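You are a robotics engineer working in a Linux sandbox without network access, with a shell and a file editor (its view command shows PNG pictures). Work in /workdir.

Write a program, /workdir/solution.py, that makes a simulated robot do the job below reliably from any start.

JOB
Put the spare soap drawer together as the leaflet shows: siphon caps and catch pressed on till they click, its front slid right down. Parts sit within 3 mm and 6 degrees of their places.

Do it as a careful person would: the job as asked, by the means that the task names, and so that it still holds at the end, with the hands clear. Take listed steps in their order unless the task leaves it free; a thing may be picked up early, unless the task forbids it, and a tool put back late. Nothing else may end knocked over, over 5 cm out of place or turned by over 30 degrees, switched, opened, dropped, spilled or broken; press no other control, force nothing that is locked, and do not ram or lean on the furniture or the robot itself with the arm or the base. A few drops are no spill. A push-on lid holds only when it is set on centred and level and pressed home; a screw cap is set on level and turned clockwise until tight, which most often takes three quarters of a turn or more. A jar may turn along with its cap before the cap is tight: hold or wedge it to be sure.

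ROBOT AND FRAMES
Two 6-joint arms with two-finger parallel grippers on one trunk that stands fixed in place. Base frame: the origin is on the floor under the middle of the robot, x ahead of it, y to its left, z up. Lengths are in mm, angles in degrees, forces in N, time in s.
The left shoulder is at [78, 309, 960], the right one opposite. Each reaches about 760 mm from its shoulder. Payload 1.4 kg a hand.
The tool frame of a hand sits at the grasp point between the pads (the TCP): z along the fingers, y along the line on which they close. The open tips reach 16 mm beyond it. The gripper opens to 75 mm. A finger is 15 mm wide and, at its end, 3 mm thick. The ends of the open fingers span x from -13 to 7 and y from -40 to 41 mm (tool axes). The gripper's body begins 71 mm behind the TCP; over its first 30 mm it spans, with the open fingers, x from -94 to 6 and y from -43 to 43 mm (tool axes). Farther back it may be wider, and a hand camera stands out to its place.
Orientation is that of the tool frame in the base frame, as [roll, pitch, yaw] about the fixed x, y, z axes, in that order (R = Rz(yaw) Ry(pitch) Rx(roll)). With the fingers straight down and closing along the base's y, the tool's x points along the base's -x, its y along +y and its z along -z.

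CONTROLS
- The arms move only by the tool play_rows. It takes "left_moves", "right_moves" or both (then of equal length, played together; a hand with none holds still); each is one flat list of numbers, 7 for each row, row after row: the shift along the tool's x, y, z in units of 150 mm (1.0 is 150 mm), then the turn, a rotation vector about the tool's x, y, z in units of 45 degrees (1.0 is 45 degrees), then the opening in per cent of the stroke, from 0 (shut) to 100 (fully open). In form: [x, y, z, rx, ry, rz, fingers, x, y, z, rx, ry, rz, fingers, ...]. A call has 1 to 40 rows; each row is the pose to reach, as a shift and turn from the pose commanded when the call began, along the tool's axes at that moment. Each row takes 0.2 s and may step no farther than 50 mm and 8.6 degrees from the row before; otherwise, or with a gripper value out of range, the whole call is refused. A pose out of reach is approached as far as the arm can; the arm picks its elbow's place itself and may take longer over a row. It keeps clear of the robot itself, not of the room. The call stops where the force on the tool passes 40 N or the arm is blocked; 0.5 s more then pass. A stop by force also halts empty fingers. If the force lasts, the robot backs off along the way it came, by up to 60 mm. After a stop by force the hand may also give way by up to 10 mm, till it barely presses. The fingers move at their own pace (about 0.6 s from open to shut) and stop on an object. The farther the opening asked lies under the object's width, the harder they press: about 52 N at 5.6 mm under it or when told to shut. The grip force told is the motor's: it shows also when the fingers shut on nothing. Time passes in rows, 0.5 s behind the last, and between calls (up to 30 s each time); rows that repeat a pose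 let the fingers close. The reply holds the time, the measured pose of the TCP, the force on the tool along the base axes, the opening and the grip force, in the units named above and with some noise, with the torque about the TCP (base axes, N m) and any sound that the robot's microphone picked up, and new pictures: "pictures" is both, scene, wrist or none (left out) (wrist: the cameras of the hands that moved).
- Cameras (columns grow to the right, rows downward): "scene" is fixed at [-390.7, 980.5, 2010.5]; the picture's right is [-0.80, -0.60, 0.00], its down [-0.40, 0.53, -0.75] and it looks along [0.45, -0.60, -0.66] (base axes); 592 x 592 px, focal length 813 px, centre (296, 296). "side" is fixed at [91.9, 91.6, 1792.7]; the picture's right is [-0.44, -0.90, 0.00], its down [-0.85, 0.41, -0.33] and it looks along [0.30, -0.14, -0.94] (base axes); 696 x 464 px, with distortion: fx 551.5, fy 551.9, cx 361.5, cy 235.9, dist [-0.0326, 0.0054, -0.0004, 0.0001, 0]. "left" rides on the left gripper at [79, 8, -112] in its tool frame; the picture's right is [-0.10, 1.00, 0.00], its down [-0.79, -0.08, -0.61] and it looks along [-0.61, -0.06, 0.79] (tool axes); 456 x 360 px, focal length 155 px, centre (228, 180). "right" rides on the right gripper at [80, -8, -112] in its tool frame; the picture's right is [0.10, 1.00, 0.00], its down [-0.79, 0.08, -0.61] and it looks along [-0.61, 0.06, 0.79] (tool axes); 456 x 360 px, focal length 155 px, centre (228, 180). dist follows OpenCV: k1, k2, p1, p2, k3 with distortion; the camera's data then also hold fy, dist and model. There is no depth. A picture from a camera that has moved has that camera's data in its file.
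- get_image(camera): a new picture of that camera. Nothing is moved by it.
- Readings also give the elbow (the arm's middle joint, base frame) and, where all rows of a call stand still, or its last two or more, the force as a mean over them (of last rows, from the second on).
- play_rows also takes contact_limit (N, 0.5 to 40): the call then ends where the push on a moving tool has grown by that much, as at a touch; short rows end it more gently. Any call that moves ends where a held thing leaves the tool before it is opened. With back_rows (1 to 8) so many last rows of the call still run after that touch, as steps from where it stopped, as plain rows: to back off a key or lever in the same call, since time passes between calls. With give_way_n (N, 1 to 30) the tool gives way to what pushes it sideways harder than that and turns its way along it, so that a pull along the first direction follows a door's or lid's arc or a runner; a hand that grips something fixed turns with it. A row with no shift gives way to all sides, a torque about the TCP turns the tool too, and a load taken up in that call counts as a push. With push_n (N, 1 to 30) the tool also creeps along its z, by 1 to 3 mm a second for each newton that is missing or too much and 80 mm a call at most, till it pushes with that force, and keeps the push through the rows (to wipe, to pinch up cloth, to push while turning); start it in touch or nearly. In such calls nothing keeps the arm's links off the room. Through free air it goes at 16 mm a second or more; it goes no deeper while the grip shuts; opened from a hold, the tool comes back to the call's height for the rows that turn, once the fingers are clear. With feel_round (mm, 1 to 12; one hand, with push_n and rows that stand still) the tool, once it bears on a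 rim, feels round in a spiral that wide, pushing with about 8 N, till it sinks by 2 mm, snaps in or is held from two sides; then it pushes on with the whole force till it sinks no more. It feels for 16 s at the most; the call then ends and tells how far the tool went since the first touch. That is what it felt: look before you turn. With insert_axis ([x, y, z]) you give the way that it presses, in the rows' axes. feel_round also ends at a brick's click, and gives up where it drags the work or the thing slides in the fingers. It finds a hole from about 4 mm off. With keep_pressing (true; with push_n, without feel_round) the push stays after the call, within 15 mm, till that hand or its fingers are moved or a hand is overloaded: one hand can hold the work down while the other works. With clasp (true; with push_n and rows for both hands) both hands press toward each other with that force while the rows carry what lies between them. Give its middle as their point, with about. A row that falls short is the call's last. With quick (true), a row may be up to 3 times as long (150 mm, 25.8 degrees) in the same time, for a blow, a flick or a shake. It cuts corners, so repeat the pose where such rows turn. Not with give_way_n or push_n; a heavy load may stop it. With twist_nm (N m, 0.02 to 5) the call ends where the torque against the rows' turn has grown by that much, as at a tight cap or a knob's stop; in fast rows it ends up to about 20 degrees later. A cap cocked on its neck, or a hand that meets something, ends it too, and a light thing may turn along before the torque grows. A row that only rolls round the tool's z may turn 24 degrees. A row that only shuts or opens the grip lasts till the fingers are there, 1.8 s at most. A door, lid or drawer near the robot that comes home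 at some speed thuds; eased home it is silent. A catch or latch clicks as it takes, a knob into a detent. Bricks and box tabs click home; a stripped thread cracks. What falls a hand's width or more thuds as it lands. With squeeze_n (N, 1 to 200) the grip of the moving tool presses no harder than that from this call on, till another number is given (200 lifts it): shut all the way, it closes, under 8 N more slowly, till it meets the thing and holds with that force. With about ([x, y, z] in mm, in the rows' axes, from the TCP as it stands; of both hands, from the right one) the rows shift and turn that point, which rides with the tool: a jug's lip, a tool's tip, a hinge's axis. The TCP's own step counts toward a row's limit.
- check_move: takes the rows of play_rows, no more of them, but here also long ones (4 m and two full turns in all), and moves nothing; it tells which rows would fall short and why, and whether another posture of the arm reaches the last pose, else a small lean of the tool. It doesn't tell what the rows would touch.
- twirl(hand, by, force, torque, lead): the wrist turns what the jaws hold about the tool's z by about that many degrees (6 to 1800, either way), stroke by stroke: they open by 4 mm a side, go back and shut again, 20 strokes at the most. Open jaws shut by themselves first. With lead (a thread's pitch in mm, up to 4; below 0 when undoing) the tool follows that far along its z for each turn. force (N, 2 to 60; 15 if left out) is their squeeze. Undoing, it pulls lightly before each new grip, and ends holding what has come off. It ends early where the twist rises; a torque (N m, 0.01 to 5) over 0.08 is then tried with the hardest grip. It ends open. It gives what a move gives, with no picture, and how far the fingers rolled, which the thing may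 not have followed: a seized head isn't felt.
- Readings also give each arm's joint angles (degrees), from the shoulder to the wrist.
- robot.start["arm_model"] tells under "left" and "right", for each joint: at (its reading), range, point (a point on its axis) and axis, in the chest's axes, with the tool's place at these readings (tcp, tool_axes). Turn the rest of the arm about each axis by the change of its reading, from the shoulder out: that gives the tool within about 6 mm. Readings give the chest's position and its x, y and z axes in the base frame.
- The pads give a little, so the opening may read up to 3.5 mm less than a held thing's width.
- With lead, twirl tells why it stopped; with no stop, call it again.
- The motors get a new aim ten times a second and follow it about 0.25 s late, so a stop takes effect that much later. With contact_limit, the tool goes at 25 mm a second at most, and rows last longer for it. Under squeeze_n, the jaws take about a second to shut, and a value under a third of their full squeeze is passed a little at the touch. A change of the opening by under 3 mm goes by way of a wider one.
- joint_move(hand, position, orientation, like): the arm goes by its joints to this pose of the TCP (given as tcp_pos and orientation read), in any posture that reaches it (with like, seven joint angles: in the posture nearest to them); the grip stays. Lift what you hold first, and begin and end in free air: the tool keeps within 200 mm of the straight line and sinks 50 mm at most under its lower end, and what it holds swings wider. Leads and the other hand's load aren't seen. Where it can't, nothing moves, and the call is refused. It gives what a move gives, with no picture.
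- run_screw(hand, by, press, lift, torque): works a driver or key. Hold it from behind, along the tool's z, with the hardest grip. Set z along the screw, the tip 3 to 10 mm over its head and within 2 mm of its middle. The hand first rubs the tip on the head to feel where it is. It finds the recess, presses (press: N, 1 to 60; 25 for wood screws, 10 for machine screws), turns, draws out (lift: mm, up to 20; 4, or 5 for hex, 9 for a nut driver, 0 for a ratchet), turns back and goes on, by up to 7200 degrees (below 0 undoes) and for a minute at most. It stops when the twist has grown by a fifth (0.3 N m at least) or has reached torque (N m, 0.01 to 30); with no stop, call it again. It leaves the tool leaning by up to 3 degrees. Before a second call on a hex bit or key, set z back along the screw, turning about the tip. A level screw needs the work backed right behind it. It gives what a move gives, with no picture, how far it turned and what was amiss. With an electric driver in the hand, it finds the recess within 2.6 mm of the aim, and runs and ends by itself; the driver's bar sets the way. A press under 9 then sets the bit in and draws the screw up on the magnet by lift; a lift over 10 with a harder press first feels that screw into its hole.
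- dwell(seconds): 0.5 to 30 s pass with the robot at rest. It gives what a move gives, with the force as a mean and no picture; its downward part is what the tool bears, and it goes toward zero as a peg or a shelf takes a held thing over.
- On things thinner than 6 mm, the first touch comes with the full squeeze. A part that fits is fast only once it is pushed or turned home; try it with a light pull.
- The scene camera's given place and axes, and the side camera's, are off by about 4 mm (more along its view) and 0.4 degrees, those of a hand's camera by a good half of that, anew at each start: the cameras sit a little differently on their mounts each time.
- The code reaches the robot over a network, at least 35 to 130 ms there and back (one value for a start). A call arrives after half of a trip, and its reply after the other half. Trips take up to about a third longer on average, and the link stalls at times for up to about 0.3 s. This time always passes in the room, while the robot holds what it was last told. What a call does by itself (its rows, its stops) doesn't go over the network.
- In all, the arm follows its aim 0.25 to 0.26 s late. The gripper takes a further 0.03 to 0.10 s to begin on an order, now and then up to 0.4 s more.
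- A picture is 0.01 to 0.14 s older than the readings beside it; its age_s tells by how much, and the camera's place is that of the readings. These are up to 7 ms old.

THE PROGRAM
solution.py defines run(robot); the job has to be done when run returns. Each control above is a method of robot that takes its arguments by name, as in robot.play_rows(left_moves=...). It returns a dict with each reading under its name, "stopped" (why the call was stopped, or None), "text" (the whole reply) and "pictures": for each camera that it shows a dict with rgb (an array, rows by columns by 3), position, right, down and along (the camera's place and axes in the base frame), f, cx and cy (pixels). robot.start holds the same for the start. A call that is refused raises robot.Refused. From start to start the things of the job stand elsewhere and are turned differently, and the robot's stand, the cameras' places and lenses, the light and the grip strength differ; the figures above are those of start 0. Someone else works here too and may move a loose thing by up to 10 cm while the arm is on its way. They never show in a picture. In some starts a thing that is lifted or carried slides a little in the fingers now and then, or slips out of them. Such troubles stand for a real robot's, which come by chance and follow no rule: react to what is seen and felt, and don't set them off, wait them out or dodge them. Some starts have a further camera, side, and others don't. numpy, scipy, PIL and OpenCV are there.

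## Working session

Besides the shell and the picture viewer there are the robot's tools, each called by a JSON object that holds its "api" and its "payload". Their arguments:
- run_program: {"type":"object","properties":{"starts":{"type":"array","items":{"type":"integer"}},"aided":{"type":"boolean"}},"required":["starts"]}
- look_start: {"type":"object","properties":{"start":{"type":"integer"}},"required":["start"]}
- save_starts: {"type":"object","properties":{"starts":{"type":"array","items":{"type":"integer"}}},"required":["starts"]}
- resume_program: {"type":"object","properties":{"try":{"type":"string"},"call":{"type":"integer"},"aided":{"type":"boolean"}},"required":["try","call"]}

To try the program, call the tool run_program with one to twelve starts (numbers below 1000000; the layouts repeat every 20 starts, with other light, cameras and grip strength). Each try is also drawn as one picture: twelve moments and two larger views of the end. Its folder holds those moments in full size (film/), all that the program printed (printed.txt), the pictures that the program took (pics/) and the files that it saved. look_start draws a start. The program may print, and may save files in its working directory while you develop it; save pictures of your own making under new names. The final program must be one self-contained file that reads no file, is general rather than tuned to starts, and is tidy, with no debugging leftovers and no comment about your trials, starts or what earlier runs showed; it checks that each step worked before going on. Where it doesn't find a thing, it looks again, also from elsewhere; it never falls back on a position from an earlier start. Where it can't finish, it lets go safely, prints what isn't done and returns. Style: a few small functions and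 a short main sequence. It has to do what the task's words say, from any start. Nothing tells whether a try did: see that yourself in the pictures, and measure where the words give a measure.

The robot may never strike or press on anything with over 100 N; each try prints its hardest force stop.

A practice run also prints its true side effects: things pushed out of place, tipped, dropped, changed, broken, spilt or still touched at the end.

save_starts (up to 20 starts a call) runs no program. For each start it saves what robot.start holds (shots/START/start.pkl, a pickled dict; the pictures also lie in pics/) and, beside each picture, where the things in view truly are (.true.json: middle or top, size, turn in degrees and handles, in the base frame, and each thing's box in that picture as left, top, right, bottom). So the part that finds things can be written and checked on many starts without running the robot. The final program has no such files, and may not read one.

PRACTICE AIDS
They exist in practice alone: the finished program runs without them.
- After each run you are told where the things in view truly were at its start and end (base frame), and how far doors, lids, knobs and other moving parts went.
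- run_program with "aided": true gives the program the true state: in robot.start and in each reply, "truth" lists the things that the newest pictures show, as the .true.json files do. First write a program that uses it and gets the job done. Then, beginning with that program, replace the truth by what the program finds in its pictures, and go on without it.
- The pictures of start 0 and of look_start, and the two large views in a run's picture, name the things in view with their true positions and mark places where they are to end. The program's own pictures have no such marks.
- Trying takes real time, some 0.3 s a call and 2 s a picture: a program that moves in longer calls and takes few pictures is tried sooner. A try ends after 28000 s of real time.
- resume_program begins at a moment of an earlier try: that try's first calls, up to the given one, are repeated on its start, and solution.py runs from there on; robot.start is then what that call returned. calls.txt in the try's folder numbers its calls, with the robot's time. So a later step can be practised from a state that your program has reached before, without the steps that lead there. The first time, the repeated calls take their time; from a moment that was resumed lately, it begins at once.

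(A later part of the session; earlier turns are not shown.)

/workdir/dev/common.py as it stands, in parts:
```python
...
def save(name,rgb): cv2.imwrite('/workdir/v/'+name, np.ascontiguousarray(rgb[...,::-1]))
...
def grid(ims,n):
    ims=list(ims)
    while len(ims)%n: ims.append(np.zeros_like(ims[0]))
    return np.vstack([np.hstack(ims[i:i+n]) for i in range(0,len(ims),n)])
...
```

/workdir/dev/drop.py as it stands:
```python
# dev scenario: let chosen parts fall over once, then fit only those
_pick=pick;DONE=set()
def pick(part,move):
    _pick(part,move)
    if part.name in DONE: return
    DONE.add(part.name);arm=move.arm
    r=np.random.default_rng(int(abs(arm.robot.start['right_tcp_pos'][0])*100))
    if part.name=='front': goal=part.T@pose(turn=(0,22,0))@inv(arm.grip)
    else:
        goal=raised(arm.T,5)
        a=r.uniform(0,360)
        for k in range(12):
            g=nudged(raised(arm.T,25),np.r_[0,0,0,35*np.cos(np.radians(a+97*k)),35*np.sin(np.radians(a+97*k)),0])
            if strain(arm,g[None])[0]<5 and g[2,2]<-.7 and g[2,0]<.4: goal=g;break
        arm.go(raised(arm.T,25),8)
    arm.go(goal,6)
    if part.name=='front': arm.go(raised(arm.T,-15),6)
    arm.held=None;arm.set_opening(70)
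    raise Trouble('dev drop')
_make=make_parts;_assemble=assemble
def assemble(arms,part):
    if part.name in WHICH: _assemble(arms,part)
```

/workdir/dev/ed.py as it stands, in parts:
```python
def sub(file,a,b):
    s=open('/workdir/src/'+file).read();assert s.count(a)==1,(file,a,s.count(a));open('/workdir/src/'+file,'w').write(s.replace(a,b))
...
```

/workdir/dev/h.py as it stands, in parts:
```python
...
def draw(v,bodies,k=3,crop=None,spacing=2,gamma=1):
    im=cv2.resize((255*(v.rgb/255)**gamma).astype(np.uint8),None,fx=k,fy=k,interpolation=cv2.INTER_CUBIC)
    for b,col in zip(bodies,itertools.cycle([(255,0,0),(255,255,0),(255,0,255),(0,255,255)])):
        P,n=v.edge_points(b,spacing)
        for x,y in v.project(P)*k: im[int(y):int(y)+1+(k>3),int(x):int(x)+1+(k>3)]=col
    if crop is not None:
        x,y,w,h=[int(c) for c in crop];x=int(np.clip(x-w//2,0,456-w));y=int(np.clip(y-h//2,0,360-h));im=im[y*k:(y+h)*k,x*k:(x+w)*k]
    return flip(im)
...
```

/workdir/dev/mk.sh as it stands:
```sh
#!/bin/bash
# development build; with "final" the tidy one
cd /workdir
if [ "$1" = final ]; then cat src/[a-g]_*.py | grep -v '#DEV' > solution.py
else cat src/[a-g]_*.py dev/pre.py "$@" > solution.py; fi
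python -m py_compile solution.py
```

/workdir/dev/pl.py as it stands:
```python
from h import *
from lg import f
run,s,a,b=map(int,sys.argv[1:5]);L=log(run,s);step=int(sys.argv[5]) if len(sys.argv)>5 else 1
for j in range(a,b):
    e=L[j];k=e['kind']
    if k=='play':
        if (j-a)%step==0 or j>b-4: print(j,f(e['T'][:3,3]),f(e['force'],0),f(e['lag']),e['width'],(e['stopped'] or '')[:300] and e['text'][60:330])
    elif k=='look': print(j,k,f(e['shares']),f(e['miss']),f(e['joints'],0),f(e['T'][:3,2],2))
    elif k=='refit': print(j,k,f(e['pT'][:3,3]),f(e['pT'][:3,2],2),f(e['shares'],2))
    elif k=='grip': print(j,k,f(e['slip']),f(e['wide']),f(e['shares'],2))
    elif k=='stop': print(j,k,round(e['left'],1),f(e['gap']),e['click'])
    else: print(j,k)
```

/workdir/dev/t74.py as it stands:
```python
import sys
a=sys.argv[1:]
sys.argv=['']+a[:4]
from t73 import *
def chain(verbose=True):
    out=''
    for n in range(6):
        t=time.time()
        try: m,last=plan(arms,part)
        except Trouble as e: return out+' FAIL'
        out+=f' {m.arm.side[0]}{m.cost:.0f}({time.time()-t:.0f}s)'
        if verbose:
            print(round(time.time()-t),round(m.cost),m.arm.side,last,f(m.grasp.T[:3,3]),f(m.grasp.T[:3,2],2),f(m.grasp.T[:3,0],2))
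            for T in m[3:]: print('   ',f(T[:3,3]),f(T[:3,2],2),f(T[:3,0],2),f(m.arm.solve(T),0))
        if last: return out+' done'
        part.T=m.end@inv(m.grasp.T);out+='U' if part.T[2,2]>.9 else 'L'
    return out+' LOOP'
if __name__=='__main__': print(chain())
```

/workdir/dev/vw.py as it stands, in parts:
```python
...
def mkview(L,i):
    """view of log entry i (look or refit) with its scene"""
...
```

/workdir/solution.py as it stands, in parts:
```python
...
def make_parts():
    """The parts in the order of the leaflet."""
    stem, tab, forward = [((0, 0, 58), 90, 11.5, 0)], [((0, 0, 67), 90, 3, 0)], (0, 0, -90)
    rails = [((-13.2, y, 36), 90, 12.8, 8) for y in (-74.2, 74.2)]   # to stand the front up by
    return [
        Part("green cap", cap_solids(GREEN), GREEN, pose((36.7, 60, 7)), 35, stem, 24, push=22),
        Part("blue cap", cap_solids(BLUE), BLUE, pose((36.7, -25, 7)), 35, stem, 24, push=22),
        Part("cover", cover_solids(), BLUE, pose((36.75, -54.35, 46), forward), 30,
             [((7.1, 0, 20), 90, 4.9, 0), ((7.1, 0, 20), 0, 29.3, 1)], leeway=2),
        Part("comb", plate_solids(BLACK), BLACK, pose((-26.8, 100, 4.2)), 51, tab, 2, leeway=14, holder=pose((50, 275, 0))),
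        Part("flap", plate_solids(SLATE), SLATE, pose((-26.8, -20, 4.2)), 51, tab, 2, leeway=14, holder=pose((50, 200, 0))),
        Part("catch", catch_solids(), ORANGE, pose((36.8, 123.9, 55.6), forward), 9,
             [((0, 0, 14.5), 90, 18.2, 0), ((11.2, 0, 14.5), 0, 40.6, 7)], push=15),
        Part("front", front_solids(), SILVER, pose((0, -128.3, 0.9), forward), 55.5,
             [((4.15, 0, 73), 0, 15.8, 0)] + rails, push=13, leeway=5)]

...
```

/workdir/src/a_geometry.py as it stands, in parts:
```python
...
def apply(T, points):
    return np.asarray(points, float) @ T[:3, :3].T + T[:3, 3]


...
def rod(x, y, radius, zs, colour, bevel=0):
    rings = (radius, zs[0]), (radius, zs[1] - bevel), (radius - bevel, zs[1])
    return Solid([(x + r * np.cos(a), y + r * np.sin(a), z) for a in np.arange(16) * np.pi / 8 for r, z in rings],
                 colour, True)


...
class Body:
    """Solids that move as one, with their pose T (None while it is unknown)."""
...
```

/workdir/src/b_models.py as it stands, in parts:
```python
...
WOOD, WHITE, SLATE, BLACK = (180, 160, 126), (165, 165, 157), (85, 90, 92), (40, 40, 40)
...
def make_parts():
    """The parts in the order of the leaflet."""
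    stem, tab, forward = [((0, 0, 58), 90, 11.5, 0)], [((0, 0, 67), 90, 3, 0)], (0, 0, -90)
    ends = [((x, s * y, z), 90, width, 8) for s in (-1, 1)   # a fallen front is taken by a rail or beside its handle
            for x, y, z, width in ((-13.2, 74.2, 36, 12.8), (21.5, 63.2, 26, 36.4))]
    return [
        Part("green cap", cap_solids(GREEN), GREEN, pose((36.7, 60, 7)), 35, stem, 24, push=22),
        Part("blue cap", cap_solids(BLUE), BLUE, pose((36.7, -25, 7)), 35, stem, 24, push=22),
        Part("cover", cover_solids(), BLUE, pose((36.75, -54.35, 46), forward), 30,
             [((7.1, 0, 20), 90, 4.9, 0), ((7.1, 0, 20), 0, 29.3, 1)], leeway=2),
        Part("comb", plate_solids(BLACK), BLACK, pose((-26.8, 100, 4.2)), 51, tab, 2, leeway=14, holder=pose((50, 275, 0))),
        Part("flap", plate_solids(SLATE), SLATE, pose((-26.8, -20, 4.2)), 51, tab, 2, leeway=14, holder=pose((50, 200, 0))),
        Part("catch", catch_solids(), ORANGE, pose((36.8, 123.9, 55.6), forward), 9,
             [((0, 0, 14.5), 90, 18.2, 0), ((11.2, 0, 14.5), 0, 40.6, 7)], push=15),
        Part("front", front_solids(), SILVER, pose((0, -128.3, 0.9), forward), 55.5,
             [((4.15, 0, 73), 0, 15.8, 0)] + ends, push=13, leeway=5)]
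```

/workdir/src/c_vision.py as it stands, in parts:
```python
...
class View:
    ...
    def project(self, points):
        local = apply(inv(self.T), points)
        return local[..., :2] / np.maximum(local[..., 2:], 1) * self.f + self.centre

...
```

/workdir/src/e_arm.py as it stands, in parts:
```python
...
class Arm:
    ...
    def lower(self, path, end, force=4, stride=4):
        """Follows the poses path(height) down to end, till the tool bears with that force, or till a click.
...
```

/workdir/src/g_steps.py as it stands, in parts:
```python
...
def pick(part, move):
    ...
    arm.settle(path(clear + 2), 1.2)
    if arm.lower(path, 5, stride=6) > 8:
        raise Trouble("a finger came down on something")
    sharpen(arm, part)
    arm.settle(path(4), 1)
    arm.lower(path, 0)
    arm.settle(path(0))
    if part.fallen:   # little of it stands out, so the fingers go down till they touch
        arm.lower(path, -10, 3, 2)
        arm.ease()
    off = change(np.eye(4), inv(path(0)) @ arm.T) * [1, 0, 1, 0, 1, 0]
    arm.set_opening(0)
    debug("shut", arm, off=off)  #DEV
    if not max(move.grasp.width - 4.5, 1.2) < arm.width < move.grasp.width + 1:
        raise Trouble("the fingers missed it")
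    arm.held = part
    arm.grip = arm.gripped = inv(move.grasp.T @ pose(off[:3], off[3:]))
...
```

{"api": "resume_program", "payload": {"try": "020_start0", "call": 48, "aided": true}}

```text
start 0: the program crashed; ended at 143 s after 1 calls; force stops 0; side effects: soap front is still touched; picture: runs/021_start0/film.png
truly, at the start (base frame, mm): softener cover middle [441.0, 189.0, 751.0], turned -112.0 degrees; liquid flap middle [535.0, 120.0, 767.0], turned -90.0 degrees; lint comb middle [535.0, 195.0, 767.0], turned -90.0 degrees; drawer front middle [478.0, -385.0, 769.0], turned 46.0 degrees; blue siphon cap middle [534.0, -294.0, 764.0], turned 83.0 degrees; green siphon cap middle [490.0, -280.0, 764.0], turned -90.0 degrees; release catch middle [415.0, -287.0, 739.0], turned -90.0 degrees
truly, at the end (base frame, mm): softener cover middle [441.0, 189.0, 751.0], turned -112.0 degrees; liquid flap middle [535.0, 120.0, 767.0], turned -90.0 degrees; lint comb middle [535.0, 195.0, 767.0], turned -90.0 degrees; drawer front middle [497.0, -364.0, 767.0], turned 46.0 degrees; blue siphon cap middle [534.0, -294.0, 764.0], turned 83.0 degrees; green siphon cap middle [490.0, -280.0, 764.0], turned -90.0 degrees; release catch middle [415.0, -287.0, 739.0], turned -90.0 degrees; spare soap drawer middle [485.0, -71.0, 762.0], turned -90.0 degrees; dark work board middle [485.0, -80.0, 734.0], turned -90.0 degrees
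Traceback (most recent call last):
  File "solution.py", line 1299, in run
    a.go(raised(a.T,40),8) if a.T[2,3]<880 else 0
    ~~~~^^^^^^^^^^^^^^^^^^
  File "solution.py", line 819, in go
    self.sweep(self.reach(goal), pace)
               ~~~~~~~~~~^^^^^^
  File "solution.py", line 815, in reach
    raise Trouble("out of reach")
<run_path>.Trouble: out of reach
```

```bash
cd /workdir/dev && python pl.py 20 0 48 62 | cut -c1-150; python mkres.py 20 0 59 front && cd .. && dev/mk.sh dev/x.py; sed -n 44,58p runs/020_start0/calls.txt
```

```text
48 shut
49 [476.9 -374.4 834.1] [-0 1 -1] [0.0 -1.1 -0.0 0.0 -0.0 -0.0] 15.6 
50 [499.2 -352.9 826.9] [-8 -0 -0] [0.2 0.9 -1.2 1.2 0.5 0.1] 15.6 
51 [500.2 -353.5 810.7] [7 -0 0] [0.1 -0.6 0.9 -0.3 0.1 0.0] 15.6 
52 [500.7 -353.5 807.4] [3 0 0] [0.1 -0.5 0.1 0.6 0.1 0.0] 69.7 
53 trouble
54 [500.9 -353.4 806.7] [5 0 0] [0.0 -0.0 -0.1 0.2 0.1 0.0] 69.7 
55 [500.9 -353.4 806.6] [2 0 -1] [0.0 -0.0 -0.1 0.2 0.1 0.0] 69.7 
56 [500.9 -353.5 806.5] [0 -0 -0] [0.0 -0.0 -0.0 0.0 -0.0 0.0] 69.7 
57 [500.9 -353.5 806.5] [1 -0 -0] [0.0 -0.0 -0.0 0.0 -0.0 0.0] 69.7 
58 [500.9 -353.5 806.5] [-0 0 0] [0.0 0.0 0.0 0.0 0.0 0.0] 69.7 
59 [501.0 -353.5 806.4] [-0 0 -0] [-0.0 -0.1 0.1 -0.0 0.0 -0.0] 69.7 
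60 [261.8 -429.9 959.5] [2 -0 1] [-0.4 -0.7 0.5 -0.2 -0.2 -0.4] 69.7 
61 [492.1 -285.0 896.6] [-6 0 0] [0.2 1.1 -1.3 0.4 0.3 0.3] 74.5 
call 54 set()
44 132.5 s play_rows
45 134.5 s play_rows
46 136.9 s play_rows
47 138.3 s play_rows
48 140.7 s play_rows
49 141.6 s play_rows
50 143.2 s play_rows
51 144.2 s play_rows
52 145.8 s play_rows
53 146.7 s play_rows
54 148.3 s play_rows
55 151.3 s play_rows
56 154.9 s play_rows
57 154.9 s get_image
58 156.9 s play_rows
```

{"api": "resume_program", "payload": {"try": "020_start0", "call": 55, "aided": true}}

```text
start 0: the program ran to its end; ended at 550 s after 191 calls; force stops 0; side effects: none; picture: runs/022_start0/film.png
truly, at the start (base frame, mm): softener cover middle [441.0, 189.0, 751.0], turned -112.0 degrees; liquid flap middle [535.0, 120.0, 767.0], turned -90.0 degrees; lint comb middle [535.0, 195.0, 767.0], turned -90.0 degrees; drawer front middle [478.0, -385.0, 769.0], turned 46.0 degrees; blue siphon cap middle [534.0, -294.0, 764.0], turned 83.0 degrees; green siphon cap middle [490.0, -280.0, 764.0], turned -90.0 degrees; release catch middle [415.0, -287.0, 739.0], turned -90.0 degrees
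truly, at the end (base frame, mm): softener cover middle [441.0, 189.0, 751.0], turned -112.0 degrees; liquid flap middle [535.0, 120.0, 767.0], turned -90.0 degrees; lint comb middle [535.0, 195.0, 767.0], turned -90.0 degrees; drawer front middle [486.0, -207.0, 770.0], turned -90.0 degrees; blue siphon cap middle [534.0, -294.0, 764.0], turned 83.0 degrees; green siphon cap middle [489.0, -281.0, 764.0], turned -90.0 degrees; release catch middle [415.0, -286.0, 739.0], turned -90.0 degrees
```

```bash
cd /workdir/dev; python lg.py 22 0 1 | cut -c1-900; python pl.py 22 0 14 62 | cut -c1-150
```

```text
== start 0 t 550 cpu 169
 L2[0.9 0.8][-0.2 -1.5 0.2] L4[0.9 0.7][1.6 1.5 -1.2] L6[0.8 0.6][-0.2 -0.5 -0.3] F7front:0.82t83
#10 front r23 STOP: L13[0.9 0.7][1.4 -1.1 1.1] r14:0.65 L22[1.0 1.0][0.0 0.0 0.0] r23:0.67 w12.2 L45[0.8 0.0][0.4 1.1 -0.6] g46[2.6 -0.8 -0.7][1.5 3.1 -4.5][0.39 0.60] r47:0.39
#64 front r39 STOP: L67[0.8 0.7][-1.8 -0.9 -2.5] r68:0.73 L77[1.0 1.0][0.0 0.0 0.0] r78:0.71 U97[0.4 -0.5 -0.5] w12.3 L108[0.0 0.0][0.0 0.0 0.0]!6 G109[-4.1 8.8 1.5][-4.1 8.8 1.5][0.61 0.83] r110:0.83
#126 front r5: L129[0.9 0.8][-2.9 -0.3 -0.1] r130:0.71 L141[1.0 1.0][0.0 0.0 0.0] r142:0.66 w15.5 L156[0.9 0.9][0.5 2.6 0.4] g157[1.3 -1.1 0.5][1.9 0.1 1.0][0.64 0.62] r158:0.64 L168[0.9 0.9][0.7 2.7 0.3] g169[1.3 -1.2 0.5][1.9 0.4 1.0][0.63 0.59] r170:0.63 s210:-0.4 L214[0.9 0.9][0.7 1.2 0.1] r215:0.83 seat[-0.1 0.8 0.9]
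14 refit [483.8 -379.6 745.7] [0.60 0.80 0.08] [0.65]
15 [446.9 -311.1 796.2] [-1 1 -1] [0.3 1.1 -0.4 0.0 0.6 0.1] 24.9 
16 [446.3 -311.6 793.1] [-2 -0 2] [0.4 1.2 -0.3 -0.1 0.6 0.2] 24.9 
17 [447.1 -311.3 791.7] [-1 0 1] [0.4 1.2 -0.4 0.2 0.7 0.3] 24.9 
18 settle
19 [446.0 -310.8 788.0] [-2 0 2] [0.3 1.1 -0.1 -0.2 0.4 0.3] 24.9 
20 [446.0 -310.4 786.2] [-1 -0 1] [0.1 0.9 0.2 -0.5 0.2 0.4] 24.9 
21 [446.3 -310.8 784.8] [2 -1 0] [0.1 1.1 -0.0 -0.2 0.1 0.6] 24.9 
22 look [1.0 1.0] [0.0 0.0 0.0 0.0 0.0 0.0] [-1 40 96 41 81 -55] [0.01 0.13 -0.99]
23 refit [482.7 -380.0 746.7] [0.60 0.80 0.08] [0.67]
24 [446.4 -310.7 784.6] [-1 -1 1] [0.1 1.0 0.2 -0.2 0.2 0.5] 24.9 
25 [444.2 -311.1 782.7] [0 -1 0] [0.2 1.0 -0.2 0.1 0.2 0.6] 24.9 
26 settle
27 [444.7 -310.8 782.2] [-1 -1 0] [0.2 1.2 -0.3 0.2 0.3 0.7] 24.9 
28 [442.2 -310.3 780.3] [-2 -0 1] [0.1 1.2 -0.4 -0.1 0.2 0.3] 24.9 
29 [444.1 -310.8 778.9] [-1 0 -0] [0.2 1.1 -0.5 0.2 0.3 0.1] 24.9 
30 settle
31 [443.6 -310.2 777.6] [-2 1 1] [0.1 1.1 -0.4 -0.1 0.2 -0.1] 24.9 
32 [444.8 -310.5 776.7] [-1 1 1] [0.1 1.2 -0.2 -0.2 0.1 -0.1] 24.9 
33 [445.8 -310.2 775.2] [1 -1 1] [0.0 1.2 -0.1 -0.1 0.1 -0.2] 24.9 
34 [445.0 -310.9 773.5] [-2 0 2] [0.1 1.3 -0.1 -0.1 0.1 0.0] 24.9 
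35 [444.5 -310.7 771.8] [0 0 1] [0.1 1.3 -0.1 -0.0 0.0 0.1] 24.9 
36 [444.4 -310.4 771.6] [0 -1 3] [0.1 1.6 -0.2 -0.1 0.0 0.1] 24.8 
37 [444.9 -311.2 772.7] [2 1 0] [0.1 0.1 0.1 -0.1 -0.1 -0.0] 24.8 
38 [445.1 -311.1 772.7] [1 -0 -0] [0.1 0.1 0.1 -0.1 0.0 0.2] 12.2 
39 shut
40 [438.2 -311.2 795.8] [-1 -1 -2] [0.0 -0.6 -0.9 0.2 0.1 0.1] 12.2 
41 [433.5 -310.9 869.6] [1 0 -2] [0.1 -0.3 -1.0 0.2 0.3 0.0] 12.2 
42 [433.1 -393.0 874.2] [-3 1 -1] [-0.1 0.9 -0.8 0.5 0.6 0.8] 12.2 
43 [446.5 -530.0 863.2] [-2 2 -1] [-0.2 0.8 -0.6 0.8 0.3 0.4] 12.2 
44 [448.1 -531.8 786.4] [-2 1 0] [-0.2 0.9 -0.1 0.3 0.3 0.4] 12.2 
45 look [0.8 0.0] [0.4 1.1 -0.6 1.1 -0.2 0.0] [-38 48 82 47 90 91] [-0.00 -0.04 -1.00]
46 grip [2.6 -0.3 -0.8 0.5 -0.7 -0.9] [1.5 -0.5 3.1 1.6 -4.5 -1.0] [0.39 0.60]
47 refit [415.7 -452.4 768.3] [-0.62 -0.78 -0.00] [0.39]
48 [444.3 -532.6 781.6] [2 -0 0] [-0.2 0.6 0.4 -0.0 0.4 0.3] 12.2 
49 [442.9 -533.2 778.1] [0 0 -0] [-0.3 0.7 0.3 0.2 0.5 0.4] 12.2 
50 [440.6 -534.2 774.1] [-0 1 1] [-0.3 0.9 -0.0 0.3 0.2 0.2] 12.2 
51 [440.4 -534.4 769.5] [-2 2 1] [-0.3 0.9 -0.2 0.4 -0.0 0.2] 12.2 
52 [439.3 -533.2 763.9] [0 1 0] [-0.3 0.7 -0.1 0.1 0.1 0.2] 12.2 
53 [440.8 -534.8 760.4] [-2 1 0] [-0.2 0.6 0.2 -0.2 0.1 0.2] 12.2 
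54 [441.4 -535.1 759.7] [-0 1 -0] [-0.1 0.9 0.4 -0.7 0.2 0.3] 12.2 
55 [444.0 -535.7 758.9] [0 -2 2] [-0.1 1.2 0.5 -0.4 0.5 0.3] 12.2 
56 [444.3 -535.2 757.0] [-3 1 4] [-0.1 1.5 0.5 -0.1 0.8 0.3] 12.2 
57 [445.4 -534.5 758.1] [-2 2 0] [-0.1 0.2 -0.1 0.1 0.2 0.1] 12.2 
58 [445.4 -535.0 758.2] [-1 1 -0] [-0.0 0.2 -0.1 0.2 0.2 0.1] 25.3 
59 [439.5 -535.9 771.2] [0 2 -1] [-0.3 -1.0 0.1 -0.1 0.0 0.0] 25.3 
60 [438.1 -533.2 792.5] [1 -2 -1] [-0.1 -0.7 -0.5 0.6 0.3 -0.1] 25.3 
61 [437.0 -531.7 839.8] [2 -1 -2] [-0.1 -0.4 -0.7 0.7 0.0 -0.1] 25.3 
```

View /workdir/runs/022_start0/film.png

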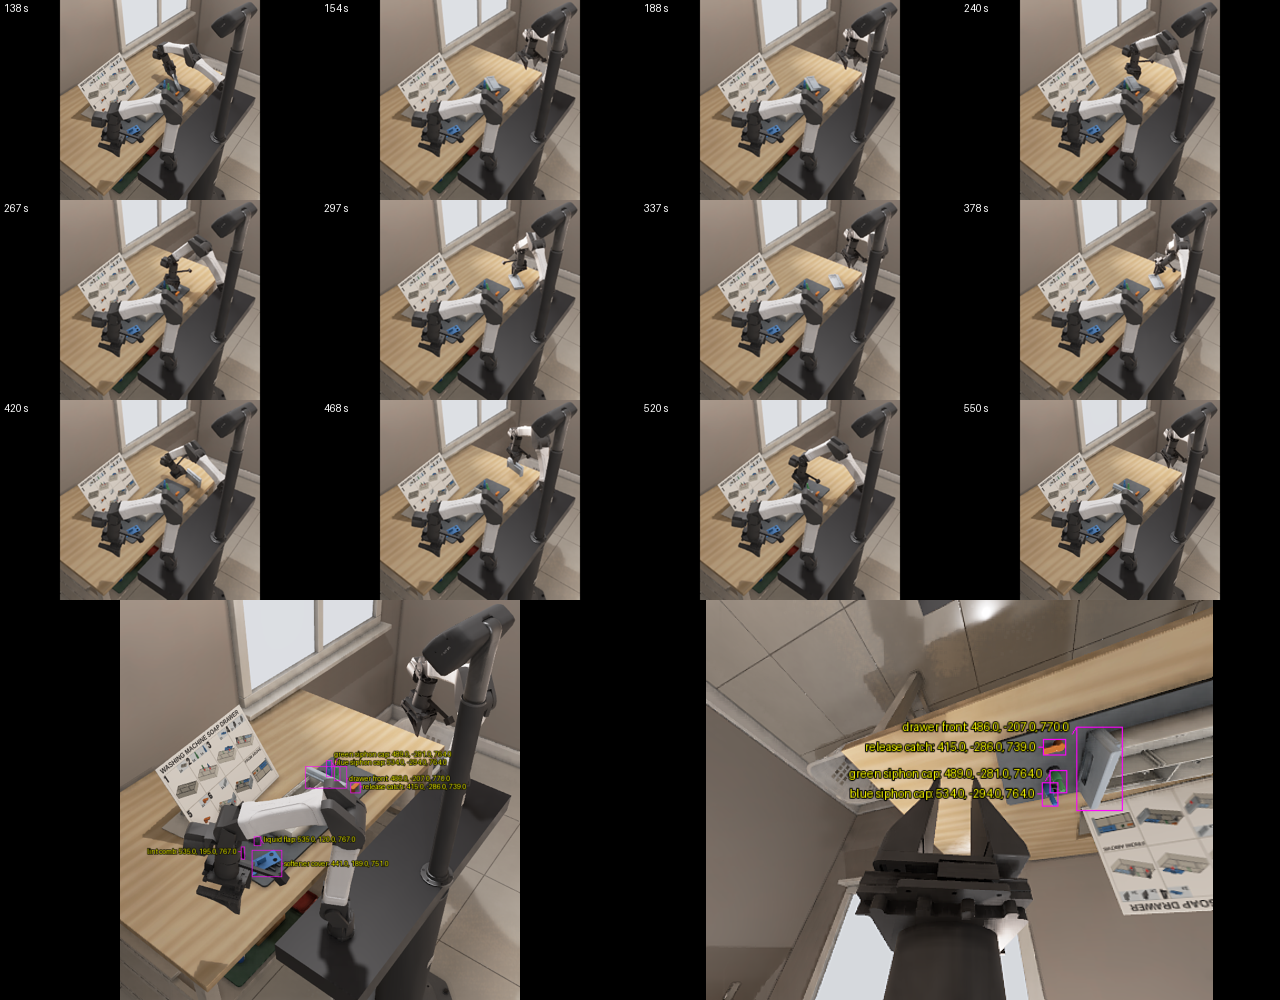

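```bash
cd /workdir && sed -i 's/pose(turn=(0,22,0))/pose(turn=(0,TILT,0))/' dev/drop.py && (cat dev/drop.py; echo "WHICH=['front'];TILT=-27") > dev/x.py && dev/mk.sh dev/x.py
```

```text
(no output)
```

{"api": "run_program", "payload": {"starts": [4,5,7], "aided": true}}

```text
start 4: the program ran to its end; ended at 1107 s after 462 calls; force stops 0; side effects: none; picture: runs/023_start4/film.png
truly, at the start (base frame, mm): softener cover middle [335.0, 277.0, 740.0], turned -64.0 degrees; liquid flap middle [385.0, 120.0, 767.0], turned -90.0 degrees; lint comb middle [385.0, 195.0, 767.0], turned -90.0 degrees; drawer front middle [335.0, -364.0, 769.0], turned -90.0 degrees; blue siphon cap middle [405.0, -280.0, 764.0], turned -90.0 degrees; green siphon cap middle [340.0, -280.0, 764.0], turned -90.0 degrees; release catch middle [295.0, -274.0, 739.0], turned 143.0 degrees; spare soap drawer middle [335.0, -72.0, 762.0], turned -90.0 degrees; dark work board middle [335.0, -80.0, 734.0], turned -90.0 degrees; drawer leaflet middle [613.0, -57.0, 853.0], turned -80.0 degrees
truly, at the end (base frame, mm): softener cover middle [335.0, 278.0, 740.0], turned -64.0 degrees; liquid flap middle [385.0, 120.0, 767.0], turned -90.0 degrees; lint comb middle [385.0, 195.0, 767.0], turned -90.0 degrees; drawer front middle [325.0, -320.0, 757.0], turned -92.0 degrees; blue siphon cap middle [406.0, -279.0, 765.0], turned -85.0 degrees; green siphon cap middle [340.0, -278.0, 765.0], turned -90.0 degrees; release catch middle [295.0, -274.0, 739.0], turned 143.0 degrees; spare soap drawer middle [335.0, -71.0, 762.0], turned -90.0 degrees; dark work board middle [335.0, -80.0, 734.0], turned -90.0 degrees
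Stopped: the front would not go into its place. Not fitted: green cap, blue cap, cover, comb, flap, catch, front

start 5: the program ran to its end; ended at 1108 s after 373 calls; force stops 0; side effects: none; picture: runs/023_start5/film.png
truly, at the start (base frame, mm): softener cover middle [504.0, 384.0, 734.0], turned 163.0 degrees; liquid flap middle [485.0, 220.0, 767.0], turned -90.0 degrees; lint comb middle [485.0, 295.0, 767.0], turned -90.0 degrees; drawer front middle [435.0, -264.0, 769.0], turned -90.0 degrees; blue siphon cap middle [488.0, -200.0, 764.0], turned -48.0 degrees; green siphon cap middle [440.0, -180.0, 764.0], turned -90.0 degrees; release catch middle [365.0, -186.0, 739.0], turned -90.0 degrees; spare soap drawer middle [435.0, 29.0, 762.0], turned -90.0 degrees; dark work board middle [435.0, 20.0, 734.0], turned -90.0 degrees; drawer leaflet middle [697.0, 80.0, 853.0], turned -98.0 degrees
truly, at the end (base frame, mm): softener cover middle [504.0, 384.0, 734.0], turned 163.0 degrees; liquid flap middle [485.0, 220.0, 767.0], turned -90.0 degrees; lint comb middle [485.0, 295.0, 767.0], turned -90.0 degrees; drawer front middle [436.0, -233.0, 744.0], turned -88.0 degrees; blue siphon cap middle [466.0, -157.0, 740.0], turned 177.0 degrees; green siphon cap middle [440.0, -181.0, 764.0], turned -90.0 degrees; release catch middle [365.0, -189.0, 737.0], turned -88.0 degrees
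Stopped: the front would not go into its place. Not fitted: green cap, blue cap, cover, comb, flap, catch, front

start 7: the program ran to its end; ended at 974 s after 334 calls; force stops 0; side effects: none; picture: runs/023_start7/film.png
truly, at the start (base frame, mm): softener cover middle [468.0, 407.0, 741.0], turned 165.0 degrees; liquid flap middle [435.0, 270.0, 767.0], turned -90.0 degrees; lint comb middle [435.0, 345.0, 767.0], turned -90.0 degrees; drawer front middle [392.0, -230.0, 769.0], turned -147.0 degrees; blue siphon cap middle [455.0, -130.0, 764.0], turned -90.0 degrees; green siphon cap middle [390.0, -130.0, 764.0], turned -90.0 degrees; release catch middle [315.0, -136.0, 739.0], turned -90.0 degrees
truly, at the end (base frame, mm): softener cover middle [468.0, 407.0, 741.0], turned 165.0 degrees; liquid flap middle [435.0, 270.0, 767.0], turned -90.0 degrees; lint comb middle [435.0, 345.0, 767.0], turned -90.0 degrees; drawer front middle [428.0, -213.0, 745.0], turned -111.0 degrees; blue siphon cap middle [455.0, -130.0, 764.0], turned -90.0 degrees; green siphon cap middle [389.0, -129.0, 764.0], turned -90.0 degrees; release catch middle [315.0, -136.0, 739.0], turned -90.0 degrees; spare soap drawer middle [385.0, 79.0, 762.0], turned -90.0 degrees; dark work board middle [385.0, 70.0, 734.0], turned -90.0 degrees
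Stopped: the front would not go into its place. Not fitted: green cap, blue cap, cover, comb, flap, catch, front
```

```bash
cd /workdir/dev; python lg.py 23 '*' 1 | sed -E 's/ L[0-9]+\[[^]]*\]\[[^]]*\]//g' | cut -c1-260
```

```text
== start 4 t 1102 cpu 701
 <3 board 0.90> F11green:0.75 F12blue :0.85 F13cover:0.00 F14catch:0.88 F15front:0.86 F24cover:0.97t6
#27 front r5: r31:0.84 r41:0.73 w15.2 TROUBLE58 dev drop F71front:0.77t66
#74 front r32 STOP: r78:0.82 r88:0.75 w0.0 TROUBLE108 the fingers missed it F122front:0.77t65
#125 front r32 STOP: r129:0.82 r139:0.78 U150[-1.0 -0.2 -0.4] w0.0 TROUBLE158 the fingers missed it F172front:0.77t66
#175 front r32 STOP: r179:0.90 r189:0.63 w0.1 TROUBLE207 the fingers missed it F221front:0.77t66
#224 front r33 STOP: r228:0.84 r237:0.57 w0.0 TROUBLE261 the fingers missed it F275front:0.77t66
#278 front r35 STOP: r282:0.79 r293:0.75 w5.6 TROUBLE313 the fingers missed it F327front:0.71
#330 front r7 STOP: r334:0.59 r345:0.45 U351[-0.2 -0.4 -6.0] TROUBLE352 the hand is caught on something F366front:0.79t66
#369 front r35 STOP: r373:0.94 r384:0.60 w0.1 TROUBLE402 the fingers missed it F416front:0.68
#419 front r7 STOP: r423:0.48 r433:0.37 U436[0.7 -0.7 -2.6] U438[0.4 -0.6 -6.4] TROUBLE439 the hand is caught on something
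== start 5 t 1102 cpu 908
 <3 board 0.83> F11green:0.75t3 F12blue :0.79 F13cover:0.00 F14catch:0.94 F15front:0.87 F24cover:0.95
#27 front r5: r31:0.85 r41:0.76 w15.1 TROUBLE52 dev drop F66front:0.67t114
#69 front r45 STOP: r73:0.56 r83:0.52 w0.1 TROUBLE100 the fingers missed it F114front:0.77t80
#117 front r35 STOP: r121:0.81 r128:0.73 w0.0 TROUBLE146 the fingers missed it F160front:0.77t80
#163 front r35 STOP: r167:0.81 r175:0.79 w0.0 TROUBLE188 the fingers missed it F202front:0.76t81
#205 front r37 STOP: r209:0.78 r218:0.76 w0.2 TROUBLE233 the fingers missed it F247front:0.79t81
#250 front r37 STOP: r254:0.82 r263:0.77 w0.0 TROUBLE280 the fingers missed it F294front:0.81t80
#297 front r41 STOP: r301:0.81 r310:0.76 w0.1 TROUBLE327 the fingers missed it F341front:0.77t80
#344 front r37 STOP: r348:0.71 r357:0.73 w0.0 TROUBLE379 the fingers missed it F393front:0.74t81
#396 front r38 STOP: r400:0.75 r407:0.74 U419[0.4 -0.2 -0.6] w0.0 TROUBLE426 the fingers missed it
== start 7 t 967 cpu 593
 <3 board 0.84> F11green:0.76 F12blue :0.76 F13cover:0.00 F14catch:0.84 F15front:0.83 F24cover:0.98t11
#27 front r5: r31:0.82 r40:0.89 w15.3 TROUBLE57 dev drop F74front:0.50t12
#77 front r7: r82:0.00 TROUBLE83 it is not where it was F97front:0.62t98
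#100 front r40 STOP: r104:0.61 r115:0.86 w0.0 TROUBLE136 the fingers missed it F150front:0.67t6
#153 front r8: r158:0.75 TROUBLE159 it is not where it was F173front:0.76t80
#176 front r23 STOP: r180:0.66 r187:0.62 w0.0 TROUBLE203 the fingers missed it F217front:0.61t7
#220 front r11: r224:0.73 r233:0.49 w0.0 TROUBLE243 the fingers missed it F257front:0.63t98
#260 front r43 STOP: r264:0.61 r274:0.67 w0.0 TROUBLE291 the fingers missed it F305front:0.75t80
#308 front r23 STOP: r312:0.68 r323:0.66 w0.0 TROUBLE340 the fingers missed it F354front:0.61t98
#357 front r46 STOP: r361:0.61 r371:0.87 w0.1 TROUBLE391 the fingers missed it
```

```bash
cd /workdir/dev && python pl.py 23 5 128 147 | cut -c1-150; python vw.py 23 2 220 3 5:66,114,128 4:71,88,327 7:74,97,173
```

```text
128 refit [441.2 -259.5 741.6] [-0.02 0.99 0.15] [0.73]
129 [377.8 -236.0 782.9] [-0 1 1] [0.2 0.5 0.1 -0.2 -0.0 -0.2] 48.6 
130 [377.8 -235.7 782.9] [-0 0 1] [0.2 0.6 -0.2 0.1 -0.3 -0.2] 48.6 
131 settle
132 [376.5 -235.6 780.6] [-2 -2 1] [0.2 0.6 -0.4 0.0 -0.2 -0.2] 48.6 
133 [375.9 -235.8 778.8] [0 -1 1] [0.2 0.6 -0.6 -0.1 -0.2 -0.2] 48.6 
134 [378.7 -234.5 778.5] [-1 -2 2] [0.2 0.3 -0.0 -0.3 -0.3 -0.2] 48.6 
135 [379.7 -233.0 778.8] [2 -0 -1] [0.1 -0.8 0.2 -0.2 -0.3 -0.2] 48.6 
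136 [378.5 -233.6 778.8] [2 -0 -2] [-0.0 -0.8 0.3 -0.1 -0.3 -0.3] 48.6 
137 [378.3 -233.9 778.6] [2 1 -1] [0.0 -0.8 0.4 -0.1 -0.2 -0.3] 48.6 
138 [377.3 -234.9 778.9] [1 1 -1] [0.1 -0.6 0.2 -0.0 -0.0 -0.3] 48.6 
139 settle
140 [376.6 -234.4 778.0] [0 -1 2] [0.0 0.7 -0.0 -0.1 0.2 -0.3] 48.6 
141 [376.8 -234.7 777.7] [-0 -1 3] [0.1 1.1 -0.3 -0.2 0.3 -0.2] 48.6 
142 [377.3 -235.2 777.4] [-1 -1 3] [0.1 1.5 -0.4 -0.4 0.3 -0.1] 48.5 
143 [377.1 -235.1 778.0] [1 -0 -1] [-0.0 0.1 -0.0 -0.1 0.0 -0.0] 48.6 
144 [377.2 -235.3 778.0] [0 1 -0] [0.0 0.1 -0.0 -0.1 -0.0 0.0] 0.0 
145 shut
146 trouble
```

View /workdir/v/a.png

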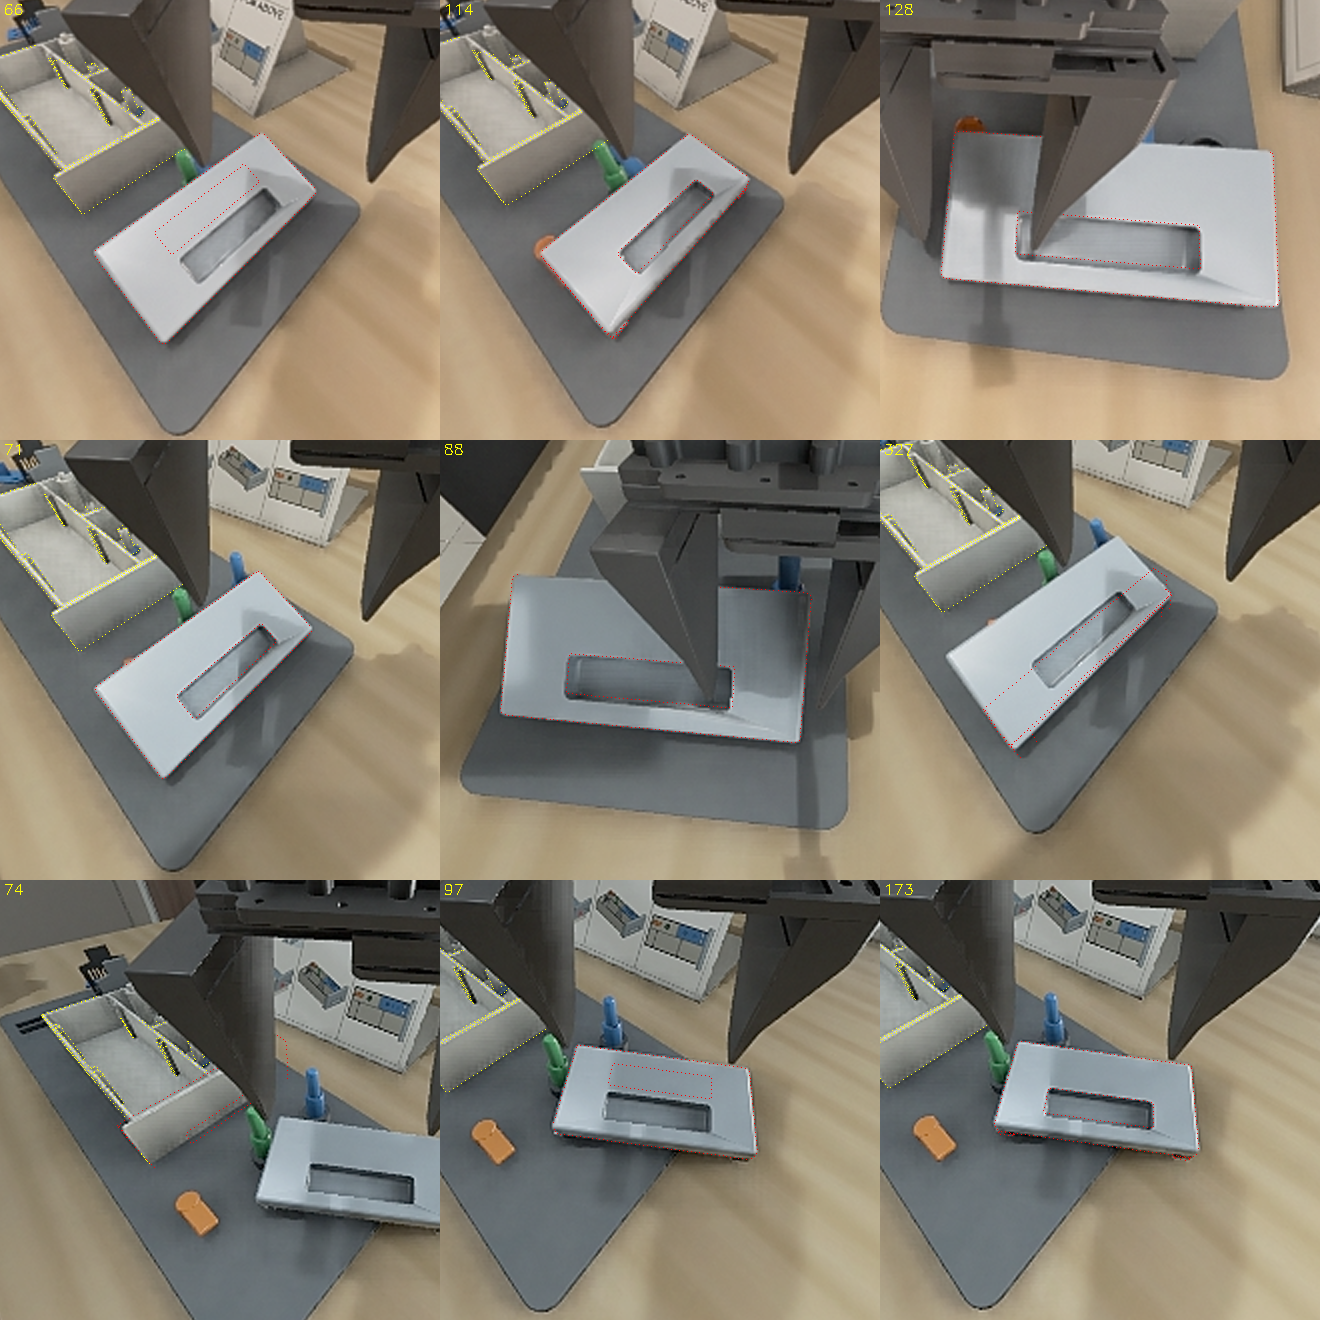

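```bash
cd /workdir/dev && cat > e8.py <<'E'
from ed import *
sub('b_models.py','''    ends = [((x, s * y, z), 90, width, 8) for s in (-1, 1)   # a fallen front is taken by a rail or beside its handle
            for x, y, z, width in ((-13.2, 74.2, 36, 12.8), (21.5, 63.2, 26, 36.4))]
''','''    rails = [((-13.2, y, 36), 90, 12.8, 8) for y in (-74.2, 74.2)]   # to stand up a front that has fallen over
''')
sub('b_models.py',"+ ends, push","+ rails, push")
sub('g_steps.py',"arm.lower(path, -10, 3, 2)","arm.lower(path, -7, 3, 2)")
E
python e8.py; (python t74.py 17 1000 230 'blue cap' > /tmp/a.txt 2>&1 &) ; python t74.py 17 1033 98 'green cap'; sleep 20; cat /tmp/a.txt
```

```text
[433.6 -72.4 730.2] [477.0 -268.3 737.0] [84.4 -44.2 78.7]
127 10 right False [11.9 0.0 56.5] [-0.98 0.00 0.17] [0.17 0.00 0.98]
    [494.7 -321.0 752.7] [0.37 -0.11 -0.92] [0.32 -0.92 0.24] [5 39 120 -2 99 -107]
    [402.2 -523.6 741.5] [-0.08 -0.16 -0.98] [-0.73 -0.66 0.17] [-25 51 92 35 101 -66]
138 21 right False [-10.7 0.0 63.5] [0.87 0.00 -0.50] [-0.50 0.00 -0.87]
    [397.2 -528.3 740.3] [0.41 0.30 -0.86] [0.62 0.61 0.50] [-53 52 100 25 60 85]
    [305.2 248.4 783.6] [0.36 0.79 -0.50] [-0.21 -0.46 -0.87] [67 53 95 -31 91 2]
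5 6 left True [-4.2 0.0 60.7] [0.34 0.00 -0.94] [-0.94 0.00 -0.34]
    [306.9 254.9 780.9] [0.22 0.26 -0.94] [-0.59 -0.73 -0.34] [16 13 141 18 109 63]
    [467.8 -9.2 797.9] [0.24 -0.24 -0.94] [-0.66 0.66 -0.34] [38 55 66 39 88 -8]
 r10(127s)L r21(138s)U l6(5s) done
[485.0 -74.3 729.6] [530.7 -281.3 739.8] [-62.6 -84.1 99.0]
129 7 right False [11.9 0.0 59.9] [-0.99 0.00 -0.10] [-0.10 0.00 0.99]
    [477.3 -307.2 753.9] [0.15 -0.14 -0.98] [-0.87 -0.49 -0.06] [4 48 92 31 98 -26]
    [357.0 -497.5 740.7] [0.20 -0.09 -0.98] [-0.78 -0.62 -0.10] [-29 35 122 9 88 -68]
134 20 right False [-11.4 0.0 61.9] [0.93 0.00 -0.37] [-0.37 0.00 -0.93]
    [357.2 -501.2 740.4] [0.26 0.28 -0.93] [0.75 0.55 0.37] [-52 45 112 25 67 90]
    [475.7 144.2 791.5] [0.83 0.41 -0.37] [-0.34 -0.16 -0.93] [53 57 93 -37 114 10]
5 10 left True [-4.8 0.0 59.5] [0.59 0.00 -0.81] [-0.81 0.00 -0.59]
    [481.4 150.8 789.1] [0.56 -0.19 -0.81] [-0.76 0.26 -0.59] [20 31 117 -7 89 0]
    [519.2 -95.4 796.1] [0.42 -0.42 -0.81] [-0.57 0.57 -0.59] [41 62 58 22 86 -4]
 r7(129s)L r20(134s)U l10(5s) done
```

```bash
cd /workdir/dev && cat > t78.py <<'E'
from vw import *
S=[rod(5,-200,15.5,(-1,10),SLATE),rod(70,-200,15.5,(-1,10),SLATE),rod(-70,-195,4,(-1,10),SLATE)]
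ims=[]
for s in (2001,2004,2005,2006,2010,2011):
    L=log(19,s);i0=[i for i,e in enumerate(L) if e['kind']=='plan' and e['name']=='front'][-1]
    for i in [i for i in range(i0,len(L)) if L[i]['kind']=='look' and 'spread' in L[i]][:1]:
        v=mkview(L,i);b=Body(S,v.scene[0].T);v.scene.append(b);c=v.project(apply(b.T,[[0,-200,0]]))[0]
        ims.append(draw(v,[b],4,(c[0],c[1],160,100),gamma=.6,spacing=3))
save('a.png',grid(ims,2))
E
python t78.py
```

```text
(no output)
```

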